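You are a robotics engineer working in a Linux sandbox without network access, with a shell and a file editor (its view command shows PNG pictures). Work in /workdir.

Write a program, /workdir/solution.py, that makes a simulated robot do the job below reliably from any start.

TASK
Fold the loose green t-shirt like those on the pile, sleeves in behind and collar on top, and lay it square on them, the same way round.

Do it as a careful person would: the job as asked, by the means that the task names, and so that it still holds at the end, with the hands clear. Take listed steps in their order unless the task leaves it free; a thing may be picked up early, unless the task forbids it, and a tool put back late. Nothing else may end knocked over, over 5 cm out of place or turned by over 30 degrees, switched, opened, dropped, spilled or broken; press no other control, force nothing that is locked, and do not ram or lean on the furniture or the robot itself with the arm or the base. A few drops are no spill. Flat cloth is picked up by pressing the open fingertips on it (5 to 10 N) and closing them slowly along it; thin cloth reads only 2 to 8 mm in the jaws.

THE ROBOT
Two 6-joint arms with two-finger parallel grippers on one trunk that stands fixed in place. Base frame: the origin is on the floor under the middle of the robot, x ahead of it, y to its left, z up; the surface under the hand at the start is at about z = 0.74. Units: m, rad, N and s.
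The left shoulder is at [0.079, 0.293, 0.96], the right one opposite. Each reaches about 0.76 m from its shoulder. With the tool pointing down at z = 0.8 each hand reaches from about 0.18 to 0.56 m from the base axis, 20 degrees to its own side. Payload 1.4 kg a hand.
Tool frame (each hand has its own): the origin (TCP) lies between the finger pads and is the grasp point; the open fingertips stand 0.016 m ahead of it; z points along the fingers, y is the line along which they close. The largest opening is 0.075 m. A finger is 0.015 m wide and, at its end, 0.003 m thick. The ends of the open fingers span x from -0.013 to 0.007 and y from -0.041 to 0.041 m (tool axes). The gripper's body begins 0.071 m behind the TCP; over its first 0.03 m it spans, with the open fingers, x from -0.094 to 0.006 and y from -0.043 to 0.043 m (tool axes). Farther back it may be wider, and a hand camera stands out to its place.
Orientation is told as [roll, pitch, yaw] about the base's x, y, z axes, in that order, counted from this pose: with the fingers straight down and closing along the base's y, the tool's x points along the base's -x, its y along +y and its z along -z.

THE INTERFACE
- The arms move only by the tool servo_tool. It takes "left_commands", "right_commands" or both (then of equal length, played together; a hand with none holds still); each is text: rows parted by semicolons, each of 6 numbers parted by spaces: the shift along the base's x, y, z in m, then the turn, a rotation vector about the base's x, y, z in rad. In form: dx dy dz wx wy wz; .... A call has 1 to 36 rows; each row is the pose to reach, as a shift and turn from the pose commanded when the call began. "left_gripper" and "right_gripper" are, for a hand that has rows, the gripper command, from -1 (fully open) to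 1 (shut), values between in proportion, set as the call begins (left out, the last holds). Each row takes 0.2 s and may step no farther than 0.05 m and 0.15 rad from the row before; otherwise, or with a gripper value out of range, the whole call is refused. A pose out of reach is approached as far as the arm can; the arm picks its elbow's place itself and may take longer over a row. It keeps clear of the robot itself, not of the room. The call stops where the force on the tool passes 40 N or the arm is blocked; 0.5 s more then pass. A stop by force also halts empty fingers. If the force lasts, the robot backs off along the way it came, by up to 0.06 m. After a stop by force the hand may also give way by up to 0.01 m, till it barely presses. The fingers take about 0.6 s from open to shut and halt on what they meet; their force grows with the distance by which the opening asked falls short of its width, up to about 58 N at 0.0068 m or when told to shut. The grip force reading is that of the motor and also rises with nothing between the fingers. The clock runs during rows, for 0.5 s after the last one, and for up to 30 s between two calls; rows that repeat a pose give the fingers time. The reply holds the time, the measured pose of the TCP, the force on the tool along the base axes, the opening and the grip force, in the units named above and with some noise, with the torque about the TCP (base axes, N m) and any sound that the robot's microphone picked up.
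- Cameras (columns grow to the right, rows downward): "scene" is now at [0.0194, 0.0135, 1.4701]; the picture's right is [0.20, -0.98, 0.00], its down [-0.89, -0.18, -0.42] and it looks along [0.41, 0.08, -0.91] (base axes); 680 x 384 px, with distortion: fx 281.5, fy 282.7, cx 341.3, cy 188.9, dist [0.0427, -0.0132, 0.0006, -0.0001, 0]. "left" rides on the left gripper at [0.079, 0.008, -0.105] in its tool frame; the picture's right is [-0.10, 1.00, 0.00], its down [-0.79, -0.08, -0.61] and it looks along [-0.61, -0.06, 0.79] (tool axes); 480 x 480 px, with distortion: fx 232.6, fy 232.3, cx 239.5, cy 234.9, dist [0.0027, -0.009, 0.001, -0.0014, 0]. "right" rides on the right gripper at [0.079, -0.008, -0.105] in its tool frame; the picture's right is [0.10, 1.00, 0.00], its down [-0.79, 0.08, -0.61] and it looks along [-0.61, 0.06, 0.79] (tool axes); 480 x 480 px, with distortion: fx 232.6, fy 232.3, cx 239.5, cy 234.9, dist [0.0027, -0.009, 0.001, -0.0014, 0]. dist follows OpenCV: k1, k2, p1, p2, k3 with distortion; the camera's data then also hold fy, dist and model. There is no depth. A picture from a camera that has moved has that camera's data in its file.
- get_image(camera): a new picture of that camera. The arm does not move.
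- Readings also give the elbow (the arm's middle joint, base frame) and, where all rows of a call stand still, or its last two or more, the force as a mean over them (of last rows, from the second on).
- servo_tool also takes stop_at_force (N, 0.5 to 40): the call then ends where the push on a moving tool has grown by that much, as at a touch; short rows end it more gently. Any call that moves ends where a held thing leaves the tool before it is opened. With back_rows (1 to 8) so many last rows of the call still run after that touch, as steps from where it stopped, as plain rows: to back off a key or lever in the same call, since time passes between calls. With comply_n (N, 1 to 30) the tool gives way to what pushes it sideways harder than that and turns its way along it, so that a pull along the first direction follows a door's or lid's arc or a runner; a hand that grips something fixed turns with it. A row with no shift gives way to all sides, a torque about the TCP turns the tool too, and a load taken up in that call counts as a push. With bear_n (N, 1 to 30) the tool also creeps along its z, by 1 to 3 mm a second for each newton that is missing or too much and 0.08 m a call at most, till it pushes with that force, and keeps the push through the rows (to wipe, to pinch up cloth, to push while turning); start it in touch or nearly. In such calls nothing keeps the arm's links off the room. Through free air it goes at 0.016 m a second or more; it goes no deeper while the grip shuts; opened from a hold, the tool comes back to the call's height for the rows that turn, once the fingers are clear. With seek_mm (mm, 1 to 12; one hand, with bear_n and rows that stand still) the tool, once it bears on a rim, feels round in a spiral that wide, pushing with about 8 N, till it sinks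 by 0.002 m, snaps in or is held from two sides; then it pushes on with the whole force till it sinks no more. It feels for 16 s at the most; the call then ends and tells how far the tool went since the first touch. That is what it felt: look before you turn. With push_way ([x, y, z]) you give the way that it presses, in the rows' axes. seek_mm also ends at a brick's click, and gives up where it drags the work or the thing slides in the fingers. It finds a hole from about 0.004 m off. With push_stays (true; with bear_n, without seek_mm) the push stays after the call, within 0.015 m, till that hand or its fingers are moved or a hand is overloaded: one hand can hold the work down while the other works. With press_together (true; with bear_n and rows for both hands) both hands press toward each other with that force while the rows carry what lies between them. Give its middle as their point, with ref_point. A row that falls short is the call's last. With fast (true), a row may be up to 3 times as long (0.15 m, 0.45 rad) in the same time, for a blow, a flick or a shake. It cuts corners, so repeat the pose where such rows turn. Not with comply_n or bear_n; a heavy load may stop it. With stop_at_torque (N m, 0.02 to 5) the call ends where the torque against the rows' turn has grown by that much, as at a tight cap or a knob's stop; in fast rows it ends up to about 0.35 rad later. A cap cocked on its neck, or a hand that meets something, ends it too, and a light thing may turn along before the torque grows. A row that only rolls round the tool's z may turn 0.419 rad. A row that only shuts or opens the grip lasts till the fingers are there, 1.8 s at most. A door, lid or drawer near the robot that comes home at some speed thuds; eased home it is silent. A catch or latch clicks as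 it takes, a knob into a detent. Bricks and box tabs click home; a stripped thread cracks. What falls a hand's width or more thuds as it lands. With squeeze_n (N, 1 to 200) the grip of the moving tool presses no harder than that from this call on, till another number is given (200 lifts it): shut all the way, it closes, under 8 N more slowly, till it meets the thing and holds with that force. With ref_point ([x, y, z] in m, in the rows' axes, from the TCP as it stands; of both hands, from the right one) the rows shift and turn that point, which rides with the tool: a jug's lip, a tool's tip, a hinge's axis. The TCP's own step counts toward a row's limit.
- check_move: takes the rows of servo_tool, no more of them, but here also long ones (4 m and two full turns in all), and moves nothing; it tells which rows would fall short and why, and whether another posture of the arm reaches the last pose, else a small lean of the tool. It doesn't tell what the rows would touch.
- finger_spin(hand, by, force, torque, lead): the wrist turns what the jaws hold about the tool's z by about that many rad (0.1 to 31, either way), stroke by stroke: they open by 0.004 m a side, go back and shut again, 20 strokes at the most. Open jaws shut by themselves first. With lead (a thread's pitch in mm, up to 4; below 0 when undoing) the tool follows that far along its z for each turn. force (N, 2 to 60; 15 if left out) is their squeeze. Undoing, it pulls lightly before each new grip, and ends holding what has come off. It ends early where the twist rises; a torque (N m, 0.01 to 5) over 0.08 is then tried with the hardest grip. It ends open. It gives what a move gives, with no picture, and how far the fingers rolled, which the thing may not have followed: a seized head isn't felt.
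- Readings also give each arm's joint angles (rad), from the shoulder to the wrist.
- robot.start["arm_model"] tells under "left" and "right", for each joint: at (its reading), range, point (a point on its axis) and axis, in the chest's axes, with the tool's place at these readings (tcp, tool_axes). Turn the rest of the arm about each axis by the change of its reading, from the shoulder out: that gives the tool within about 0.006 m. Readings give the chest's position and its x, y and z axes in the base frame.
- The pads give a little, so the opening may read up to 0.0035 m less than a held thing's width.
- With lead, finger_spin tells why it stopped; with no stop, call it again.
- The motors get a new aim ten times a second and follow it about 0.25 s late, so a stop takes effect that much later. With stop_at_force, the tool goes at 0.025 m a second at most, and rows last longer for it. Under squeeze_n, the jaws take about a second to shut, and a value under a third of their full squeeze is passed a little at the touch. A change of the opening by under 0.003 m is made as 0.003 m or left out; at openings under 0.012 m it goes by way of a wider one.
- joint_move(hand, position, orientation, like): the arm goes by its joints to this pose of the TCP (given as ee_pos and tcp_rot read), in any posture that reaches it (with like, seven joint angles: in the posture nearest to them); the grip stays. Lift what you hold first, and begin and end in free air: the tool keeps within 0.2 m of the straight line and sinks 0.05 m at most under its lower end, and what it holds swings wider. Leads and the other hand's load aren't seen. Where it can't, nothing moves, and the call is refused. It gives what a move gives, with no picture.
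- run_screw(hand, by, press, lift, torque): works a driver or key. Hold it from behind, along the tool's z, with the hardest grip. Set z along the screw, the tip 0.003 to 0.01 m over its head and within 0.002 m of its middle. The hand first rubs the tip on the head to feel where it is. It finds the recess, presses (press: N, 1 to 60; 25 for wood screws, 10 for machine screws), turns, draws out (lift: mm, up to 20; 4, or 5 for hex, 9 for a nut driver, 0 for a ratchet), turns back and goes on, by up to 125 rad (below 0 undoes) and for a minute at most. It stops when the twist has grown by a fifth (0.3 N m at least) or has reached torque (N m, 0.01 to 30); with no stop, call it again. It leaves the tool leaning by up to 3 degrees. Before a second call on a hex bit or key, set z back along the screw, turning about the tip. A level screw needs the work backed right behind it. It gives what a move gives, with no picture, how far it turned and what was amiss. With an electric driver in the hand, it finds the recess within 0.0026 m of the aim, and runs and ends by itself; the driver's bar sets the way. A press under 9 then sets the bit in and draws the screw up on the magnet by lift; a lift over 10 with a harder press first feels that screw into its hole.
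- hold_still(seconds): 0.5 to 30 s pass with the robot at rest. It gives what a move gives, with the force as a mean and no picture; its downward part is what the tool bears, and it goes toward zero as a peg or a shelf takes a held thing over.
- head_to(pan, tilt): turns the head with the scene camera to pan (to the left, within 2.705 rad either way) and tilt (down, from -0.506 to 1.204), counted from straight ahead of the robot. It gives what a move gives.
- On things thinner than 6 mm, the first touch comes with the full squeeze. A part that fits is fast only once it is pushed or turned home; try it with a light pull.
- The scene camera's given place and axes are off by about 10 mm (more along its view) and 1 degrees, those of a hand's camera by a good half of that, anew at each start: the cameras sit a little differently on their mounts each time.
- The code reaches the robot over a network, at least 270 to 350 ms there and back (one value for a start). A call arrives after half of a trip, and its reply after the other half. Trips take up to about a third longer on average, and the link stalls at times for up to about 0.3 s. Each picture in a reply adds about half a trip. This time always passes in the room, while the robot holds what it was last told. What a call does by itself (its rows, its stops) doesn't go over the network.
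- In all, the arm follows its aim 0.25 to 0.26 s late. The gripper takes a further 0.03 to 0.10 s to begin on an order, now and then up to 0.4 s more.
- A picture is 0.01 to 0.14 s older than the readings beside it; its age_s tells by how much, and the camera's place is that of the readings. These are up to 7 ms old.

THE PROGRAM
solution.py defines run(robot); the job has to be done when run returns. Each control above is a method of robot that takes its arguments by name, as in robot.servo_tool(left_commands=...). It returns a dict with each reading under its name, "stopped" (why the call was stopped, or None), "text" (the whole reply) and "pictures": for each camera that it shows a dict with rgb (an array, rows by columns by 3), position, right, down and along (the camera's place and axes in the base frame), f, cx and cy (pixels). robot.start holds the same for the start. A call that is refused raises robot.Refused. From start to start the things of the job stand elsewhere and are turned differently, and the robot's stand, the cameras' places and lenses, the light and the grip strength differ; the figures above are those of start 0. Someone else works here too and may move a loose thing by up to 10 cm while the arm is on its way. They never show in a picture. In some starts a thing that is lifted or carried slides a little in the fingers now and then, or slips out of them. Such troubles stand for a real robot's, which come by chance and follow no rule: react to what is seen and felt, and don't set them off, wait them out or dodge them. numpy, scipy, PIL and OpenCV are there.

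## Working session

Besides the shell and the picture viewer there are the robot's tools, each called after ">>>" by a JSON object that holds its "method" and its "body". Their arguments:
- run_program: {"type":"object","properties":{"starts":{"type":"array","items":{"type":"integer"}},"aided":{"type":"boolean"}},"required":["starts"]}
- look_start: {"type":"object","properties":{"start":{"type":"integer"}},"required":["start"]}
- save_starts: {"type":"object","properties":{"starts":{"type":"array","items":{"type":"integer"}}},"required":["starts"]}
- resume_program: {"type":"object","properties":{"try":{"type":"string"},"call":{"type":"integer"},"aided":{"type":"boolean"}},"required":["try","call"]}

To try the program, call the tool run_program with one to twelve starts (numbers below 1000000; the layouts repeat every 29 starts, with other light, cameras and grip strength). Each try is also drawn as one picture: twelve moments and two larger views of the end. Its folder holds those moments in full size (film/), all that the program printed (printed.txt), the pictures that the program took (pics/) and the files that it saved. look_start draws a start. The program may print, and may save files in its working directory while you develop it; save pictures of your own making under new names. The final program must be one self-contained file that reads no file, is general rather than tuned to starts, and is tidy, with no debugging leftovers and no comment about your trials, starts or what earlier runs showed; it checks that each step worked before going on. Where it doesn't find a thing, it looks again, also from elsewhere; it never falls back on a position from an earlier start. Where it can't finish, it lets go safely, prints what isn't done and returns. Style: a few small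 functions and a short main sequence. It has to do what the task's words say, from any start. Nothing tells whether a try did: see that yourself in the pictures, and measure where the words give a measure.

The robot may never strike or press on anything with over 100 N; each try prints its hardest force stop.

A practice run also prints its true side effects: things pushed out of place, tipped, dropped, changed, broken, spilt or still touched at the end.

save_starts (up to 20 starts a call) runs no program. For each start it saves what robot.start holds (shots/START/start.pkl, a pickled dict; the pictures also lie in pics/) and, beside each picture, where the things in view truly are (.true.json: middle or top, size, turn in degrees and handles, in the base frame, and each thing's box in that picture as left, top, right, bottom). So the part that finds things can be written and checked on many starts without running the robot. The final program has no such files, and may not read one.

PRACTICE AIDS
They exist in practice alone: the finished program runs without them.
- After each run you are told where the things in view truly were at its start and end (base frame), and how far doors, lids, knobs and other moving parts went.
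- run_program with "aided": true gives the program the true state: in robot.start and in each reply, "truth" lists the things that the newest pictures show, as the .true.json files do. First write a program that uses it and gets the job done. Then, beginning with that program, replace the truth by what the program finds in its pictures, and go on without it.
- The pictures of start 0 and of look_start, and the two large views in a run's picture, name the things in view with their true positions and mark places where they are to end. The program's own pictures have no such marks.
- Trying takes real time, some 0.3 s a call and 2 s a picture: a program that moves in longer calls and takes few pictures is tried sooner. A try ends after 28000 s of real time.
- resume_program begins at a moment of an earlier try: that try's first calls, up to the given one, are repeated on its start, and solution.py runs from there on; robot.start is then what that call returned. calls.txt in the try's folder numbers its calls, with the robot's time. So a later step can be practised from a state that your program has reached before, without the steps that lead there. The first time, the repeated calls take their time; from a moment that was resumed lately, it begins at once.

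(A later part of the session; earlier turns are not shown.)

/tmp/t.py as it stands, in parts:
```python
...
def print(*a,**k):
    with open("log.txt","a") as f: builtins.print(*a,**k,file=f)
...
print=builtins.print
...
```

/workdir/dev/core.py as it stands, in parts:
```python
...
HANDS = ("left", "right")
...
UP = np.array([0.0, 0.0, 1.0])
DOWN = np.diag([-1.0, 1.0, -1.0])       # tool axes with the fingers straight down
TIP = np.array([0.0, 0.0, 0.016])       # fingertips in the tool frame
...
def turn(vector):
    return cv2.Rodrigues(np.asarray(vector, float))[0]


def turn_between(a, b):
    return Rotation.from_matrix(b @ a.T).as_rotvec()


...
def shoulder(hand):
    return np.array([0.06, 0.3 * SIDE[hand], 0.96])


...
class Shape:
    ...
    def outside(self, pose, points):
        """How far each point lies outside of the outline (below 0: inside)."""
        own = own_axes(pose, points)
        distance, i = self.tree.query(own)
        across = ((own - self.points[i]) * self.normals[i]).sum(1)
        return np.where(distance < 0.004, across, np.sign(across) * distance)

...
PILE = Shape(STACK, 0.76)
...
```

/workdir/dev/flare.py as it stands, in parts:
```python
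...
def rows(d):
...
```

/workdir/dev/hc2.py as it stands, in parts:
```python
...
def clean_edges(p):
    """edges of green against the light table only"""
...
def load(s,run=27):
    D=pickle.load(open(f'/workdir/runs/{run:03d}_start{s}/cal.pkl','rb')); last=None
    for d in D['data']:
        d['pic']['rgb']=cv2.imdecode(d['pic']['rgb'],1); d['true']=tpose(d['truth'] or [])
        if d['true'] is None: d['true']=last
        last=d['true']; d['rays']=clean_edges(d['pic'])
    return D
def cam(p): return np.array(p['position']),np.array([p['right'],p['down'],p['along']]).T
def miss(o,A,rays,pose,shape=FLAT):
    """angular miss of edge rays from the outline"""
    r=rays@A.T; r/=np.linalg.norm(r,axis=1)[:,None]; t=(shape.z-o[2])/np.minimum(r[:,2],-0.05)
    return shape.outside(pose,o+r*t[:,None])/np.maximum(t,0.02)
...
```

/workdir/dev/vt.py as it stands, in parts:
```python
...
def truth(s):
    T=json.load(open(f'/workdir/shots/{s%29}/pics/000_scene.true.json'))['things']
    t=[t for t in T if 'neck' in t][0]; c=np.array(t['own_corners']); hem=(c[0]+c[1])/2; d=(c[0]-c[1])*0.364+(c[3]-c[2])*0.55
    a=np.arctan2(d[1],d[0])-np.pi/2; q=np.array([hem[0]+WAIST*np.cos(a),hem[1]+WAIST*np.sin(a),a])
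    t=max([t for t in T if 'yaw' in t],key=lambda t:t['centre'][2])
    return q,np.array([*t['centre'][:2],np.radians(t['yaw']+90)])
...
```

```bash
cd /workdir/dev; cat > hc5.py <<'EOF'
"""regress the per-picture errors on a joint model with shared sag terms"""
from hc3 import *
O=pickle.load(open('hc4.pkl','rb'))
bad={('15','right','a'),('15','right','e'),('5','right','d')}
K=[k for k in O if k not in bad and k[2] not in ('e',) and not (k[2]=='d' and k[1]=='left')]
arms=sorted({k[:2] for k in K})
def solve(own,sag,prior):
    n=len(own)+6; rows=[];rhs=[]
    for k in K:
        d=O[k]; R=Rotation.from_euler('xyz',d['rot']).as_matrix()@DOWN; tip=np.array(d['pos'])+R@TIP; P,A=d['PA']
        Jm=np.r_[np.cross(A,tip-P).T,A.T]; c=tip+R@[0.0,0,-0.12]; tau=np.array([a@np.cross(c-p,-UP) for p,a in zip(P,A)])
        M=np.zeros((6,n*len(arms)+len(sag)+3)); i=arms.index(k[:2])*n
        M[:,i:i+len(own)]=Jm[:,own]; M[:3,i+len(own):i+len(own)+3]=np.eye(3); M[3:,i+len(own)+3:i+n]=R
        M[:,n*len(arms):-3]=(Jm*tau)[:,sag]; M[3:,-3:]=R
        W=np.r_[[1/0.002]*3,[1/0.007]*3]; rows.append(M*W[:,None]); rhs.append(d['x'][:6]*W)
    M=np.vstack(rows); b=np.concatenate(rhs)
    pr=np.r_[np.tile(np.r_[1/np.radians(np.array(prior)[own]),[1/0.1]*3,[1/0.006]*3],len(arms)),[0.1]*len(sag),[10]*3]
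    x=np.linalg.lstsq(np.vstack([M,np.diag(pr)]),np.r_[b,0*pr],rcond=None)[0]; r=(M@x-b).reshape(-1,6)*[2,2,2,.4,.4,.4]
    print(own,sag,'rms',r.std(0).round(2),'sag',x[n*len(arms):-3].round(3),'common',np.degrees(x[-3:]).round(2)); return x,n
pr=[1,1,1,4,4,4]
solve([3,4,5],[],pr); solve([3,4,5],[1],pr); solve([3,4,5],[1,2],pr); solve([3,4,5],[1,2,3,4],pr); solve([0,1,2,3,4,5],[],pr)
x,n=solve([0,1,2,3,4,5],[1,2,3,4],pr)
for i,a in enumerate(arms): y=x[i*n:i*n+n]; print(a,np.degrees(y[:6]).round(1),(y[6:9]*1000).round(),np.degrees(y[9:]).round(1))
x,n=solve([3,4,5],[1,2,3,4],pr)
for i,a in enumerate(arms): y=x[i*n:i*n+n]; print(a,np.degrees(y[:3]).round(1),(y[3:6]*1000).round(),np.degrees(y[6:]).round(1))
EOF
python3 hc5.py
```

```text
[3, 4, 5] [] rms [2.72 2.72 2.8  0.33 0.3  0.26] sag [] common [-0.09 -0.91  0.74]
[3, 4, 5] [1] rms [2.81 2.79 1.81 0.33 0.29 0.26] sag [0.024] common [-0.08 -0.86  0.56]
[3, 4, 5] [1, 2] rms [2.81 2.77 1.79 0.33 0.29 0.26] sag [0.021 0.044] common [-0.09 -0.84  0.5 ]
[3, 4, 5] [1, 2, 3, 4] rms [2.83 2.52 1.86 0.36 0.28 0.26] sag [0.02  0.047 0.043 0.141] common [-0.06 -0.55  0.52]
[0, 1, 2, 3, 4, 5] [] rms [2.4  2.76 2.17 0.33 0.27 0.26] sag [] common [-0.08 -0.94  0.65]
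[0, 1, 2, 3, 4, 5] [1, 2, 3, 4] rms [2.39 2.47 1.77 0.35 0.26 0.25] sag [0.03  0.051 0.018 0.135] common [-0.05 -0.54  0.65]
('14', 'left') [ 0.  -0.2  0.5 -2.1  0.1  2.3] [-2. -0.  5.] [-0.  -0.7 -0. ]
('14', 'right') [-0.3 -0.4 -0.5  1.2  0.3 -2.6] [6. 4. 0.] [-0.4 -0.6 -0. ]
('15', 'left') [-0.3 -0.5  0.1 -0.1 -0.8  2.1] [4. 2. 2.] [ 0.2 -0.1  0. ]
('15', 'right') [-0.2 -0.1 -0.6  5.4  0.1 -3.9] [20. -0. -1.] [ 0.2  0.3 -0.1]
('19', 'left') [-0.5 -0.1 -0.3  4.9 -1.7  2.5] [23.  2. -1.] [-0.3  0.4  0. ]
('19', 'right') [-0.4 -0.6  0.  -1.1 -0.   1.8] [-2.  2.  1.] [ 0.5 -0.2  0. ]
('23', 'left') [ 0.5 -1.  -0.5 -5.4  1.   0.9] [-21.   2.   1.] [ 0.1  0.4 -0. ]
('23', 'right') [ 0.5 -0.7  0.1  2.6  2.3 -1.1] [14.  4.  1.] [-0.8  0.2  0.1]
('27', 'left') [-0.6 -0.3 -0.8 -5.  -2.7  3. ] [-21.   8.   1.] [-0.1 -0.1 -0.1]
('27', 'right') [-0.6 -0.7  0.1 -0.2 -0.3  1.2] [4. 4. 1.] [ 0.1 -0.3 -0. ]
('5', 'left') [ 1.1 -0.6  0.7 -1.2  2.7 -5.6] [ 2. -4.  8.] [-0.   0.3  0.1]
('5', 'right') [ 0.6  0.2 -0.2  2.6  1.5 -0.9] [13. -2.  6.] [ 0.3  0.2 -0. ]
[3, 4, 5] [1, 2, 3, 4] rms [2.83 2.52 1.86 0.36 0.28 0.26] sag [0.02  0.047 0.043 0.141] common [-0.06 -0.55  0.52]
('14', 'left') [-1.5  0.1  2.2] [-2. -0.  3.] [-0.  -0.7 -0. ]
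('14', 'right') [ 0.6  0.3 -2.1] [6. 2. 3.] [-0.4 -0.6 -0. ]
('15', 'left') [-0.2 -0.8  2.3] [3. 4. 4.] [ 0.2 -0.1  0.1]
('15', 'right') [ 5.   0.1 -3.6] [21. -1.  0.] [ 0.2  0.3 -0.1]
('19', 'left') [ 4.7 -1.6  3. ] [24.  5. -1.] [-0.3  0.4  0.1]
('19', 'right') [-1.5  0.   2.5] [-2. -1.  3.] [ 0.4 -0.2 -0.1]
('23', 'left') [-6.5  0.9  0.1] [-25.  -1.   8.] [ 0.1  0.4 -0.1]
('23', 'right') [ 2.5  2.2 -1.6] [12.  7.  3.] [-0.7  0.2  0.2]
('27', 'left') [-5.8 -2.7  3.6] [-21.  12.   5.] [-0.1 -0.   0. ]
('27', 'right') [-0.6 -0.2  2. ] [ 4. -1.  4.] [ 0.  -0.2 -0.1]
('5', 'left') [-0.8  2.7 -7. ] [  0. -11.   7.] [ 0.   0.2 -0. ]
('5', 'right') [ 3.   1.3 -1.5] [12.  2.  3.] [0.4 0.2 0.1]
```

```bash
cd /workdir/runs/027_start19; grep -v truth log.txt | grep -n "slide" | cut -c1-260; ls pics | grep scene; ls film; python3 -c "
import cv2,glob,numpy as np
F=sorted(glob.glob('pics/*_scene.png'))
cv2.imwrite('/workdir/dev/m.png',np.vstack([np.hstack([cv2.imread(f) for f in F[-2:]]),np.hstack([cv2.resize(cv2.imread(f),(680,384)) for f in sorted(glob.glob('film/*'))[6:8]])]))"; for s in 9 2 5 15 27 3 4 23 16 19 14 20; do grep "servo slide t" ../026_start$s/log.txt | head -1 | cut -c1-250; done
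```

```text
59:35 servo slide/hover t=55.4  | l n17 [0.603 0.219 0.776] e[-2 -2  1] w[0 0 0] F[-6.0, 0.3, 0.6] gap 0.0011 | r n17 [ 0.247 -0.087  0.777] e[ 0 -3  2] w[0 0 0] F[0.4, 0.2, 1.1] gap 0.0022
60:36 get_i slide/hover/moved t=None 
62:37 servo slide/press t=57.5  | l n4 [0.605 0.221 0.754] e[-1 -1  2] w[0 0 0] F[-1.9, -1.0, 0.5] gap 0.0011 | r n4 [ 0.246 -0.083  0.751] e[-1  0 -1] w[0 0 0] F[-1.4, -1.1, 0.6] gap 0.0022
63:38 servo slide/press t=59.5  | l n6 [0.604 0.22  0.749] e[ 0  0 -4] w[0 0 0] F[-0.1, 0.1, 7.6] gap 0.0011 | r n6 [ 0.246 -0.082  0.744] e[ 0  1 -7] w[0 0 0] F[0.8, 0.0, 8.5] gap 0.0022
64:39 servo slide t=64.6  | l n21 [0.337 0.325 0.741] e[16 -4 -9] w[-2 -4  0] F[3.1, 2.1, 9.7] gap 0.0011 | r n21 [ 0.611 -0.081  0.743] e[ 2 -2 -1] w[-1 -1  0] F[-6.3, -2.0, 6.4] gap 0.0022
000_scene.json
000_scene.png
006_scene.json
006_scene.png
008_scene.json
008_scene.png
010_scene.json
010_scene.png
012_scene.json
012_scene.png
013_scene.json
013_scene.png
042_scene.json
042_scene.png
048_scene.json
048_scene.png
00_0s.png
01_6s.png
02_11s.png
03_13s.png
04_22s.png
05_35s.png
06_51s.png
07_65s.png
08_75s.png
09_80s.png
10_96s.png
11_102s.png
15 servo slide t=26.9  | l n20 [0.34  0.329 0.738] e[19 -3  0] w[-2 -4  0] F[4.1, 0.4, 8.5] gap 0.001 | r n20 [ 0.609 -0.078  0.75 ] e[ 1 -2  7] w[ 0  0 -1] F[-6.2, -2.0, 7.8] gap 0.0022
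15 servo slide t=28.2  | l n18 [0.337 0.339 0.738] e[16 -1 -1] w[-1 -4  0] F[1.6, 1.6, 5.7] gap 0.002 | r n18 [ 0.61  -0.068  0.751] e[1 1 7] w[ 0 -1 -1] F[0.7, 1.9, 8.7] gap 0.0023
15 servo slide t=28.4  | l n24 [0.331 0.328 0.743] e[10 -1 -3] w[-3 -4  0] F[2.5, 2.1, 10.3] gap 0.0018 | r n24 [ 0.607 -0.08   0.75 ] e[-1 -1  6] w[ 0  0 -1] F[-3.0, -0.8, 6.8] gap 0.0012
15 servo slide t=28.6  | l n21 [0.336 0.34  0.74 ] e[15 -1 -6] w[-1 -4  0] F[3.7, 1.0, 9.9] gap 0.0012 | r n21 [ 0.609 -0.07   0.755] e[ 1 -2 14] w[0 0 0] F[1.8, 0.8, 8.8] gap 0.0019
15 servo slide t=27.5  | l n20 [0.338 0.329 0.734] e[17  0 -4] w[-1 -4  0] F[2.5, 1.3, 8.7] gap 0.0009 | r n20 [ 0.607 -0.079  0.745] e[-1  0  4] w[ 0  0 -1] F[-2.3, 0.7, 5.2] gap 0.0021
15 servo slide t=29.3  | l n22 [0.338 0.329 0.739] e[17 -1  0] w[-1 -4  0] F[2.8, 1.0, 7.2] gap 0.0017 | r n22 [ 0.609 -0.077  0.744] e[ 1  2 -1] w[1 0 0] F[-6.8, -1.1, 5.0] gap 0.0022
15 servo slide t=27.9  | l n23 [0.337 0.325 0.737] e[16 -3 -5] w[-3 -4  0] F[4.3, -0.5, 10.2] gap 0.0017 | r n23 [ 0.612 -0.081  0.744] e[ 3 -2  1] w[ 0 -1 -1] F[-5.5, -2.2, 6.4] gap 0.0013
16 servo slide t=28.0  | l n20 [0.334 0.327 0.738] e[13 -2  6] w[-2 -4  0] F[4.3, -1.2, 4.1] gap 0.0013 | r n20 [ 0.609 -0.082  0.747] e[ 1 -3  6] w[ 0  0 -1] F[-5.9, -1.6, 9.5] gap 0.0013
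15 servo slide t=27.2  | l n19 [0.339 0.327 0.741] e[17 -2  2] w[-2 -4  0] F[3.5, 1.1, 8.8] gap 0.0012 | r n19 [ 0.609 -0.079  0.744] e[1 0 2] w[ 0  0 -1] F[-4.7, -1.8, 7.0] gap 0.0021
15 servo slide t=27.0  | l n21 [0.335 0.325 0.741] e[14 -4 -9] w[-2 -3  0] F[2.9, 1.4, 8.5] gap 0.0011 | r n21 [ 0.61  -0.082  0.743] e[ 2 -2  0] w[0 0 0] F[-5.4, -1.4, 6.2] gap 0.0022
16 servo slide t=30.4  | l n24 [0.335 0.324 0.74 ] e[14 -5 -3] w[-3 -3  0] F[3.8, -1.3, 6.4] gap 0.0009 | r n24 [ 0.612 -0.081  0.746] e[ 4 -2  5] w[ 0 -1 -1] F[-4.7, -1.6, 7.5] gap 0.0021
15 servo slide t=27.5  | l n18 [0.338 0.328 0.741] e[17 -1 -3] w[-1 -4  0] F[3.3, 1.2, 9.5] gap 0.0016 | r n18 [ 0.608 -0.079  0.748] e[-1  0  7] w[ 0  0 -1] F[-2.4, -0.7, 6.6] gap 0.0018
```

View /workdir/dev/m.png

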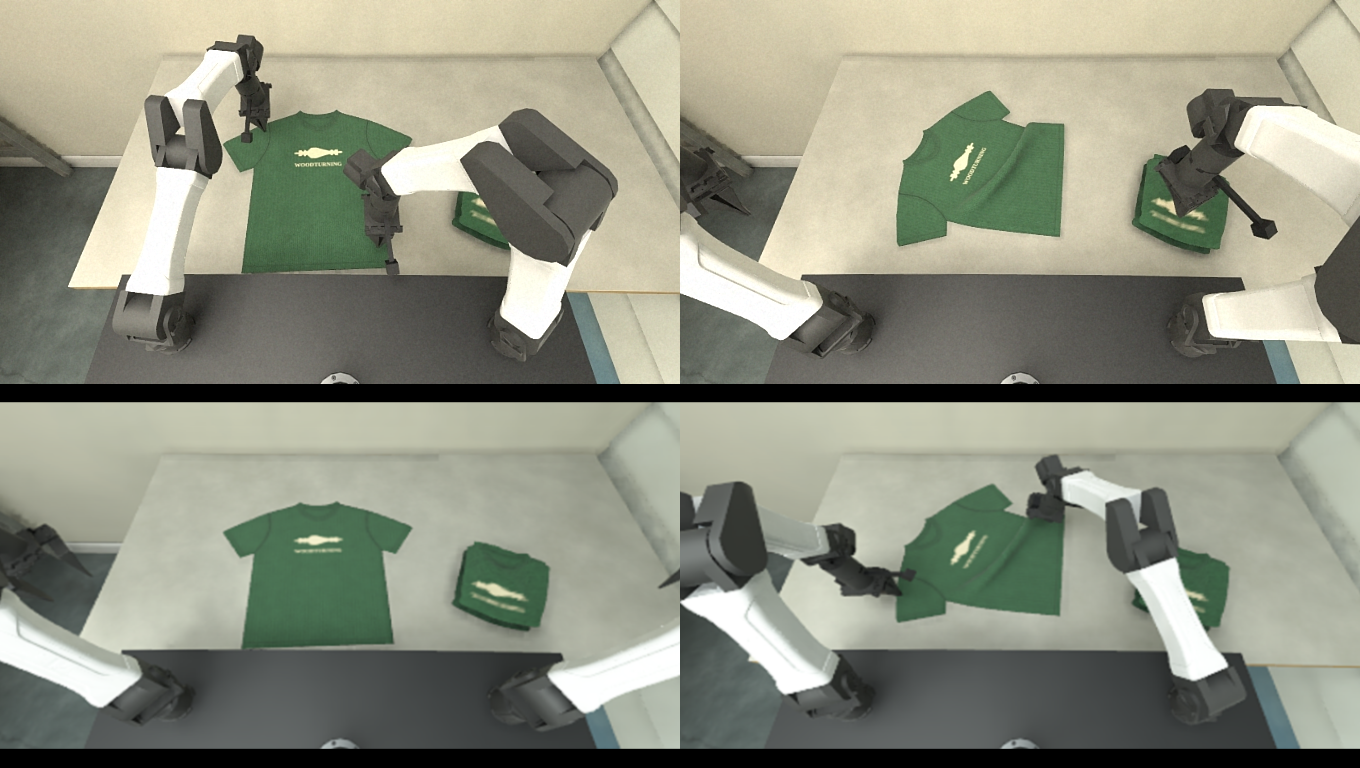

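```bash
cd /workdir/dev; cat > hc6.py <<'EOF'
from hc2 import *
import time
def joints(hand,tip,rot):
    """Points and axes of the wrist's three joints: pitch, yaw and roll."""
    wrist = tip - rot @ [0.044, 0, 0.1824]
    out = (wrist - shoulder(hand)) * [1, 1, 0]
    out /= np.linalg.norm(out)
    across = np.array([-out[1], out[0], 0])
    link = rot[:, 2] - (rot[:, 2] @ across) * across
    link /= np.linalg.norm(link)
    return [(wrist - 0.074 * link, across), (wrist, np.cross(link, across)), (wrist, rot[:, 2])]
def bent(hand,tip,rot,angles):
    for (point, axis), angle in list(zip(joints(hand, tip, rot), angles))[::-1]:
        about = turn(axis * angle)
        tip, rot = point + about @ (tip - point), about @ rot
    return tip, rot
def shift(hand,angles):
    home=shoulder(hand)+[0.3,0,-0.1]
    return home-bent(hand,home,DOWN,angles)[0]
def actual(hand,tip,rot,angles):
    tip,rot=bent(hand,tip,rot,angles); return tip+shift(hand,angles),rot
def calib(hand,views,shirt,pile,verbose=False):
    def misses(x,view):
        (tip,rot),o,A,rays=view
        t2,r2=actual(hand,tip,rot,x[:3]); M=r2@rot.T
        return miss(t2+M@(o-tip+A@x[3:6]),M@A@turn(x[6:9]),rays,shirt)-x[9]
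    V=[]
    for pose,p in views:
        o,A=cam(p); rays=clean_edges(p); r=rays@A.T; r/=np.linalg.norm(r,axis=1)[:,None]
        g=o+r*((0.76-o[2])/np.minimum(r[:,2],-0.05))[:,None]
        ok=(r[:,2]<-0.4)&(PILE.outside(pile,g)>0.06)&(abs(miss(o,A,rays,shirt))<0.17)
        V.append((pose,o,A,rays[ok][::4]))
    x=np.zeros(10)
    for sc,k in ((0.04,30),(0.015,10),(0.006,2),(0.002,1)):
        W=np.r_[[0.02]*3,[0.5*k]*3,[0.5*k]*3,k]
        x=least_squares(lambda x:np.r_[np.concatenate([misses(x,v) for v in V]),W*x],x,loss='cauchy',f_scale=sc,max_nfev=10).x
    return x,[np.mean(abs(misses(x,v))<0.008) for v in V]
def rp(pos,r):
    R=Rotation.from_euler('xyz',r).as_matrix()@DOWN; return np.array(pos)+R@TIP,R
if __name__=='__main__':
  O=pickle.load(open('hc4.pkl','rb'))
  for s in '14 15 19 23 27 5'.split():
    D=load(s); pile=vt.truth(int(s))[1]
    for h in HANDS:
      for tags in (['a'],['a','b'],['a','b','c'],['b','c'],['start','a','b','c','f','g']):
        S=[d for d in D['data'] if d['hand']==h and d['tag'] in tags]; t=time.time()
        x,g=calib(h,[(rp(d['pos'],d['rot']),d['pic']) for d in S],S[-1]['shirt'],pile); t=time.time()-t
        E=[]
        for k,d in O.items():
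            if k[:2]==(s,h) and k[2] in ('start','b','c','f','g'):
                tip,rot=rp(d['pos'],d['rot']); t2,r2=actual(h,tip,rot,x[:3]); E.append(np.r_[(t2-tip-d['x'][:3])*1000,np.degrees(turn_between(rot,r2)-d['x'][3:6])])
        print(s,h[0],len(tags),np.degrees(x[:3]).round(1),(x[3:6]*1000).round(),np.degrees(x[6:9]).round(1),np.round(g,2),'rms',np.sqrt(np.mean(np.square(E),0)).round(1),round(t,1))
  print(D['data'][0]['keys'])
EOF
python3 hc6.py
```

```text
14 l 1 [-2.   0.8 -2. ] [6. 6. 6.] [-0.  0. -0.] [1.] rms [2.7 3.4 7.4 1.8 0.9 0.5] 0.4
14 l 2 [-0.6  0.4 -1.5] [ 4.  7. 10.] [-1.3  0.1 -0.1] [0.93 0.96] rms [2.4 3.7 6.2 1.5 0.9 0.2] 0.6
14 l 3 [-0.4  0.7  4.5] [-9. -1.  5.] [-2.1  3.9 -4.9] [0.85 0.92 0.95] rms [4.2 3.3 5.9 2.3 1.6 5.8] 1.0
14 l 2 [-0.1  1.7 -1.5] [ 1. -1.  7.] [-3.1 -0.1 -0.4] [0.95 0.97] rms [1.8 4.1 5.2 2.4 1.2 0.3] 0.5
14 l 6 [-0.4  0.6  2.2] [-2.  1.  7.] [-1.9  2.1 -3. ] [0.96 0.96 0.95 0.85 0.98 0.72] rms [3.1 3.3 5.9 2.  1.2 3.6] 1.6
14 r 1 [ 0.1  0.5 -1.4] [-2.  0.  4.] [-0. -0.  0.] [0.99] rms [3.3 2.6 4.4 1.4 1.2 0.4] 0.2
14 r 2 [ 1.4 -0.8 -3. ] [-2. -4.  6.] [-1.8  0.   1.3] [0.99 0.98] rms [2.7 2.1 3.3 1.7 0.8 1.3] 0.6
14 r 3 [ 1.4 -0.8 -2.6] [ 1. -7.  5.] [-2.1 -0.   1.1] [0.94 0.91 0.95] rms [2.6 2.2 3.2 1.7 0.8 0.9] 0.7
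14 r 2 [ 0.8 -1.4 -0.8] [-2. -8.  7.] [-2.7  1.4  0. ] [0.89 0.96] rms [2.3 2.8 3.4 2.  0.7 1. ] 0.5
14 r 6 [ 1.5 -0.6  1.5] [-8. -4.  7.] [-1.9  2.5 -2.3] [0.68 0.96 0.87 0.95 0.73 0.88] rms [2.9 3.4 3.3 1.3 1.3 3.2] 1.4
15 l 1 [-0.1 -1.1 -1.8] [ 4.  5. -2.] [-0.  0. -0.] [0.98] rms [2.5 3.1 2.9 0.8 0.6 0.3] 0.2
15 l 2 [ 0.7 -0.7 -0.9] [ 5.  0. -2.] [-1.1  0.  -0.8] [0.98 0.97] rms [2.3 2.5 2.4 0.9 0.5 0.6] 0.4
15 l 3 [ 0.7 -0.4  0.1] [ 3. -2. -4.] [-1.5  0.6 -1.6] [0.98 0.93 0.92] rms [2.4 2.6 2.4 1.2 0.5 1.6] 0.6
15 l 2 [ 0.7  0.9 -0.4] [ 4. -6. -2.] [-2.8 -0.  -1.5] [0.93 0.92] rms [1.7 2.7 2.3 2.3 0.4 1.1] 0.4
15 l 6 [ 0.8 -0.5 -3. ] [ 8.  2. -4.] [-1.1 -1.4  0.9] [0.93 0.98 0.91 0.9  0.66 0.97] rms [2.  2.4 2.3 1.  0.6 1.4] 1.3
15 r 1 [  0.7 -12.4  -1.1] [  24.  -18. -106.] [ 0.  0. -0.] [0.66] rms [14.6 21.8 11.4  9.4  8.5  3.6] 0.2
15 r 2 [ 5.9 -0.2 -3.3] [  3.  -8. -14.] [-0.2  0.2 -0. ] [0.76 0.95] rms [5.8 4.6 3.1 0.5 0.4 0.3] 0.4
15 r 3 [ 6.2 -0.5 -3.2] [  2. -11. -21.] [-0.6  0.4  0.1] [0.74 0.83 0.6 ] rms [6.1 4.5 2.4 0.5 0.4 0.3] 0.8
15 r 2 [ 7.4 -5.3 -3.4] [ 14. -24. -11.] [-5.6 -0.  -0.1] [0.95 0.84] rms [11.4  8.1  6.1  5.   1.4  0.5] 0.5
15 r 6 [ 6.1 -0.3  0.7] [ -5.  -7. -21.] [-0.3  2.5 -3.2] [0.92 0.73 0.81 0.6  0.3  0.3 ] rms [5.6 3.  2.7 0.5 1.5 3.6] 1.4
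19 l 1 [ 5.2 -1.5 -2.5] [ -8. -10.  -1.] [ 0. -0. -0.] [0.89] rms [2.5 4.5 4.2 0.5 0.4 0.2] 0.2
19 l 2 [ 5.4 -1.8 -2.1] [-5. -6.  7.] [-0.  -0.1 -0. ] [0.88 0.95] rms [2.8 4.4 4.2 0.5 0.2 0.3] 0.9
19 l 3 [ 5.8 -1.4 -2. ] [ -7. -13.  -4.] [-1.   0.2  0.1] [0.68 0.88 0.76] rms [2.6 4.2 4.  0.5 0.4 0.4] 0.8
19 l 2 [ 3.5  2.7 -5. ] [  0. -21.   4.] [-3.7 -3.9 -0. ] [0.78 0.99] rms [4.7 6.4 5.4 3.7 2.9 2.8] 0.5
19 l 6 [ 5.8 -1.9 -3.8] [ -4. -10.  -1.] [-0.4 -0.8  1.5] [0.86 0.89 0.73 0.48 0.96 0.88] rms [2.4 4.4 4.  0.5 0.7 1.5] 1.2
19 r 1 [-1.4 -0.7  3.1] [ -5. -12.   0.] [-0. -0.  0.] [0.98] rms [3.2 1.9 5.1 1.  0.7 0.3] 0.2
19 r 2 [-0.5 -0.4  2.7] [ -4. -11.   7.] [-0.8  0.   0.1] [0.77 0.95] rms [2.7 2.3 4.4 0.9 0.7 0.2] 0.4
19 r 3 [-0.6 -0.4  2.7] [ -1. -14.   4.] [-1.  -0.3 -0. ] [0.79 0.95 0.99] rms [2.8 2.2 4.5 0.9 0.7 0.2] 0.6
19 r 2 [-0.5 -1.   2.8] [  1. -15.   4.] [-1.6 -0.2 -0.1] [0.95 0.99] rms [2.4 2.4 3.9 1.3 0.7 0.2] 0.4
19 r 6 [-0.7 -0.1  9.1] [-16. -11.   7.] [-0.9  3.7 -4.7] [0.79 0.76 0.84 0.96 0.85 0.96] rms [4.6 4.6 4.8 0.6 2.6 5.6] 1.3
23 l 1 [-5.8  1.   0.2] [ -7.  -1. -11.] [ 0. -0.  0.] [0.99] rms [2.1 3.4 3.3 0.3 0.3 0.2] 0.2
23 l 2 [-5.4  1.7  6.4] [-16.  -3. -10.] [-0.7  3.1 -4.9] [0.99 0.88] rms [2.9 4.5 3.2 1.7 0.8 5.8] 0.4
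23 l 3 [-5.4  1.7  4.7] [-17.  -6. -11.] [-1.1  2.4 -3.8] [0.95 0.88 0.79] rms [2.2 4.1 3.2 1.4 0.6 4.2] 0.7
23 l 2 [-5.2  7.5 -1.2] [ -5. -19.  -3.] [-6.4 -2.3 -0. ] [0.88 0.89] rms [7.8 4.3 4.  6.1 2.1 2.2] 0.4
23 l 6 [-5.3  1.4  1.2] [ -8.   0. -10.] [-0.2  0.3 -0.8] [1.   0.85 0.95 0.66 0.99 0.98] rms [1.7 3.2 3.  0.8 0.3 0.8] 1.0
23 r 1 [ 2.2 -1.5 -0.6] [ 1. -2. -2.] [ 0. -0. -0.] [0.98] rms [1.7 1.7 4.5 1.  1.4 0.6] 0.2
23 r 2 [ 4.  -2.  -1.5] [ 4. -8. -2.] [-1.9  0.2  1. ] [0.98 0.72] rms [3.2 1.8 2.3 0.7 0.8 0.7] 0.5
23 r 3 [ 3.9 -1.7 -0.6] [ 5. -8.  3.] [-1.9  0.3  0.3] [0.95 0.64 0.65] rms [3.1 2.  2.6 0.6 0.9 0.6] 0.6
23 r 2 [ 4.5 -7.3  0.2] [11. -9. 10.] [-4.9  1.8 -0. ] [0.9  0.78] rms [9.  4.6 6.5 5.4 1.1 1.7] 0.4
23 r 6 [ 4.2 -0.9  3.7] [-14.  -8.   5.] [-1.7  4.1 -2.5] [0.79 0.75 0.47 0.85 0.1  0.97] rms [4.8 4.4 3.2 0.7 2.6 4.2] 1.2
27 l 1 [-6.1 -2.3 -3.6] [ 3. -1. -4.] [ 0.  0. -0.] [1.] rms [5.1 7.2 6.7 1.1 0.7 0.7] 0.3
27 l 2 [-5.1 -1.9 -3.4] [ 6. -3.  6.] [-1.2 -0.5  0. ] [1.   0.98] rms [4.8 6.3 6.  1.1 0.5 0.6] 0.4
27 l 3 [-4.9 -1.7 -3. ] [ 3. -5. -2.] [-1.6 -0.1 -0.2] [0.99 0.89 0.88] rms [4.6 6.2 5.9 1.3 0.6 0.5] 0.6
27 l 2 [-4.6 -0.5 -3.2] [  2. -10.  -2.] [-3.1 -0.  -0.1] [0.87 0.97] rms [4.5 6.  5.7 2.4 1.  0.5] 0.5
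27 l 6 [-4.5 -2.4 -6.9] [ 8. -1. -2.] [-1.1 -2.   3.5] [0.94 0.97 0.88 0.77 0.99 0.99] rms [5.8 5.4 5.6 0.7 1.5 3.8] 2.0
27 r 1 [-0.8  0.   2.7] [ -3.   0. -12.] [-0. -0.  0.] [0.99] rms [6.6 1.6 5.2 1.  0.8 0.4] 0.3
27 r 2 [-0.2  0.3  2.3] [ -1.   1. -12.] [-0.5 -0.3  0. ] [0.99 0.88] rms [6.2 2.3 4.8 1.  0.5 0.3] 0.7
27 r 3 [ 0.2 -0.2 -2.5] [  8.  -6. -13.] [-1.3 -2.8  4.1] [0.99 0.97 1.  ] rms [6.2 0.9 3.9 1.8 2.3 4.3] 0.6
27 r 2 [ 0.  -1.   1.8] [  0.  -7. -12.] [-2.1  0.   0.8] [0.97 1.  ] rms [4.6 1.7 3.4 1.6 0.9 0.4] 0.4
27 r 6 [ 0.3 -0.1 -0.5] [  4.  -2. -15.] [-1.  -1.6  2.4] [0.92 0.99 0.91 0.98 0.98 0.75] rms [5.4 1.5 3.8 1.5 1.3 2.5] 1.2
5 l 1 [-0.6  2.8  7.2] [ -0.   3. -21.] [-0. -0.  0.] [0.97] rms [3.8 4.3 3.1 0.8 0.6 0.4] 0.5
5 l 2 [1.2 3.  7.9] [  8.   1. -31.] [-0.5 -0.1 -0. ] [0.97 0.99] rms [3.7 5.  3.  0.7 1.3 0.5] 0.4
5 l 3 [0.7 2.9 8. ] [  5.   1. -11.] [-0.6 -0.1 -0.4] [0.97 0.74 0.99] rms [3.7 4.7 3.  0.6 0.9 0.5] 0.6
5 l 2 [0.2 1.9 7.5] [  2.   2. -13.] [ 0.1 -0.4 -0.1] [0.72 0.99] rms [3.5 4.4 3.2 0.6 0.6 0.3] 0.4
5 l 6 [-0.1  3.3 11.9] [ -5.   5. -14.] [-0.1  2.3 -3.7] [0.66 0.97 0.78 0.84 0.91 0.74] rms [3.6 5.7 3.  1.5 1.1 4.2] 1.2
5 r 1 [ 3.8 -2.2 -0.5] [ -1.  -9. -12.] [-0. -0. -0.] [1.] rms [6.9 4.7 3.9 0.9 0.5 0.5] 0.4
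5 r 2 [ 4.6 -1.7 -0.9] [-2. -5. -4.] [-0.3  0.5 -0.1] [0.94 0.85] rms [7.  3.3 3.6 0.9 0.7 0.1] 0.4
5 r 3 [ 5.1 -1.9 -0.2] [  4. -12.  -4.] [-1.5  0.3  0.1] [0.93 0.49 0.96] rms [7.8 3.1 3.4 1.1 1.  0.6] 0.8
5 r 2 [ 4.3 -3.4 -0.6] [ 13. -12.  -5.] [-1.9  0.   0. ] [0.82 0.88] rms [9.4 5.6 3.3 1.8 0.6 0.8] 0.5
5 r 6 [ 5.  -1.1  6.2] [ -8.  -0. -10.] [-0.1  3.6 -6.3] [0.69 0.81 0.87 0.61 0.31 0.31] rms [8.2 3.5 3.9 1.1 3.6 6.2] 1.2
['stopped', 'text', 'taken', 'truth', 'pictures']
```

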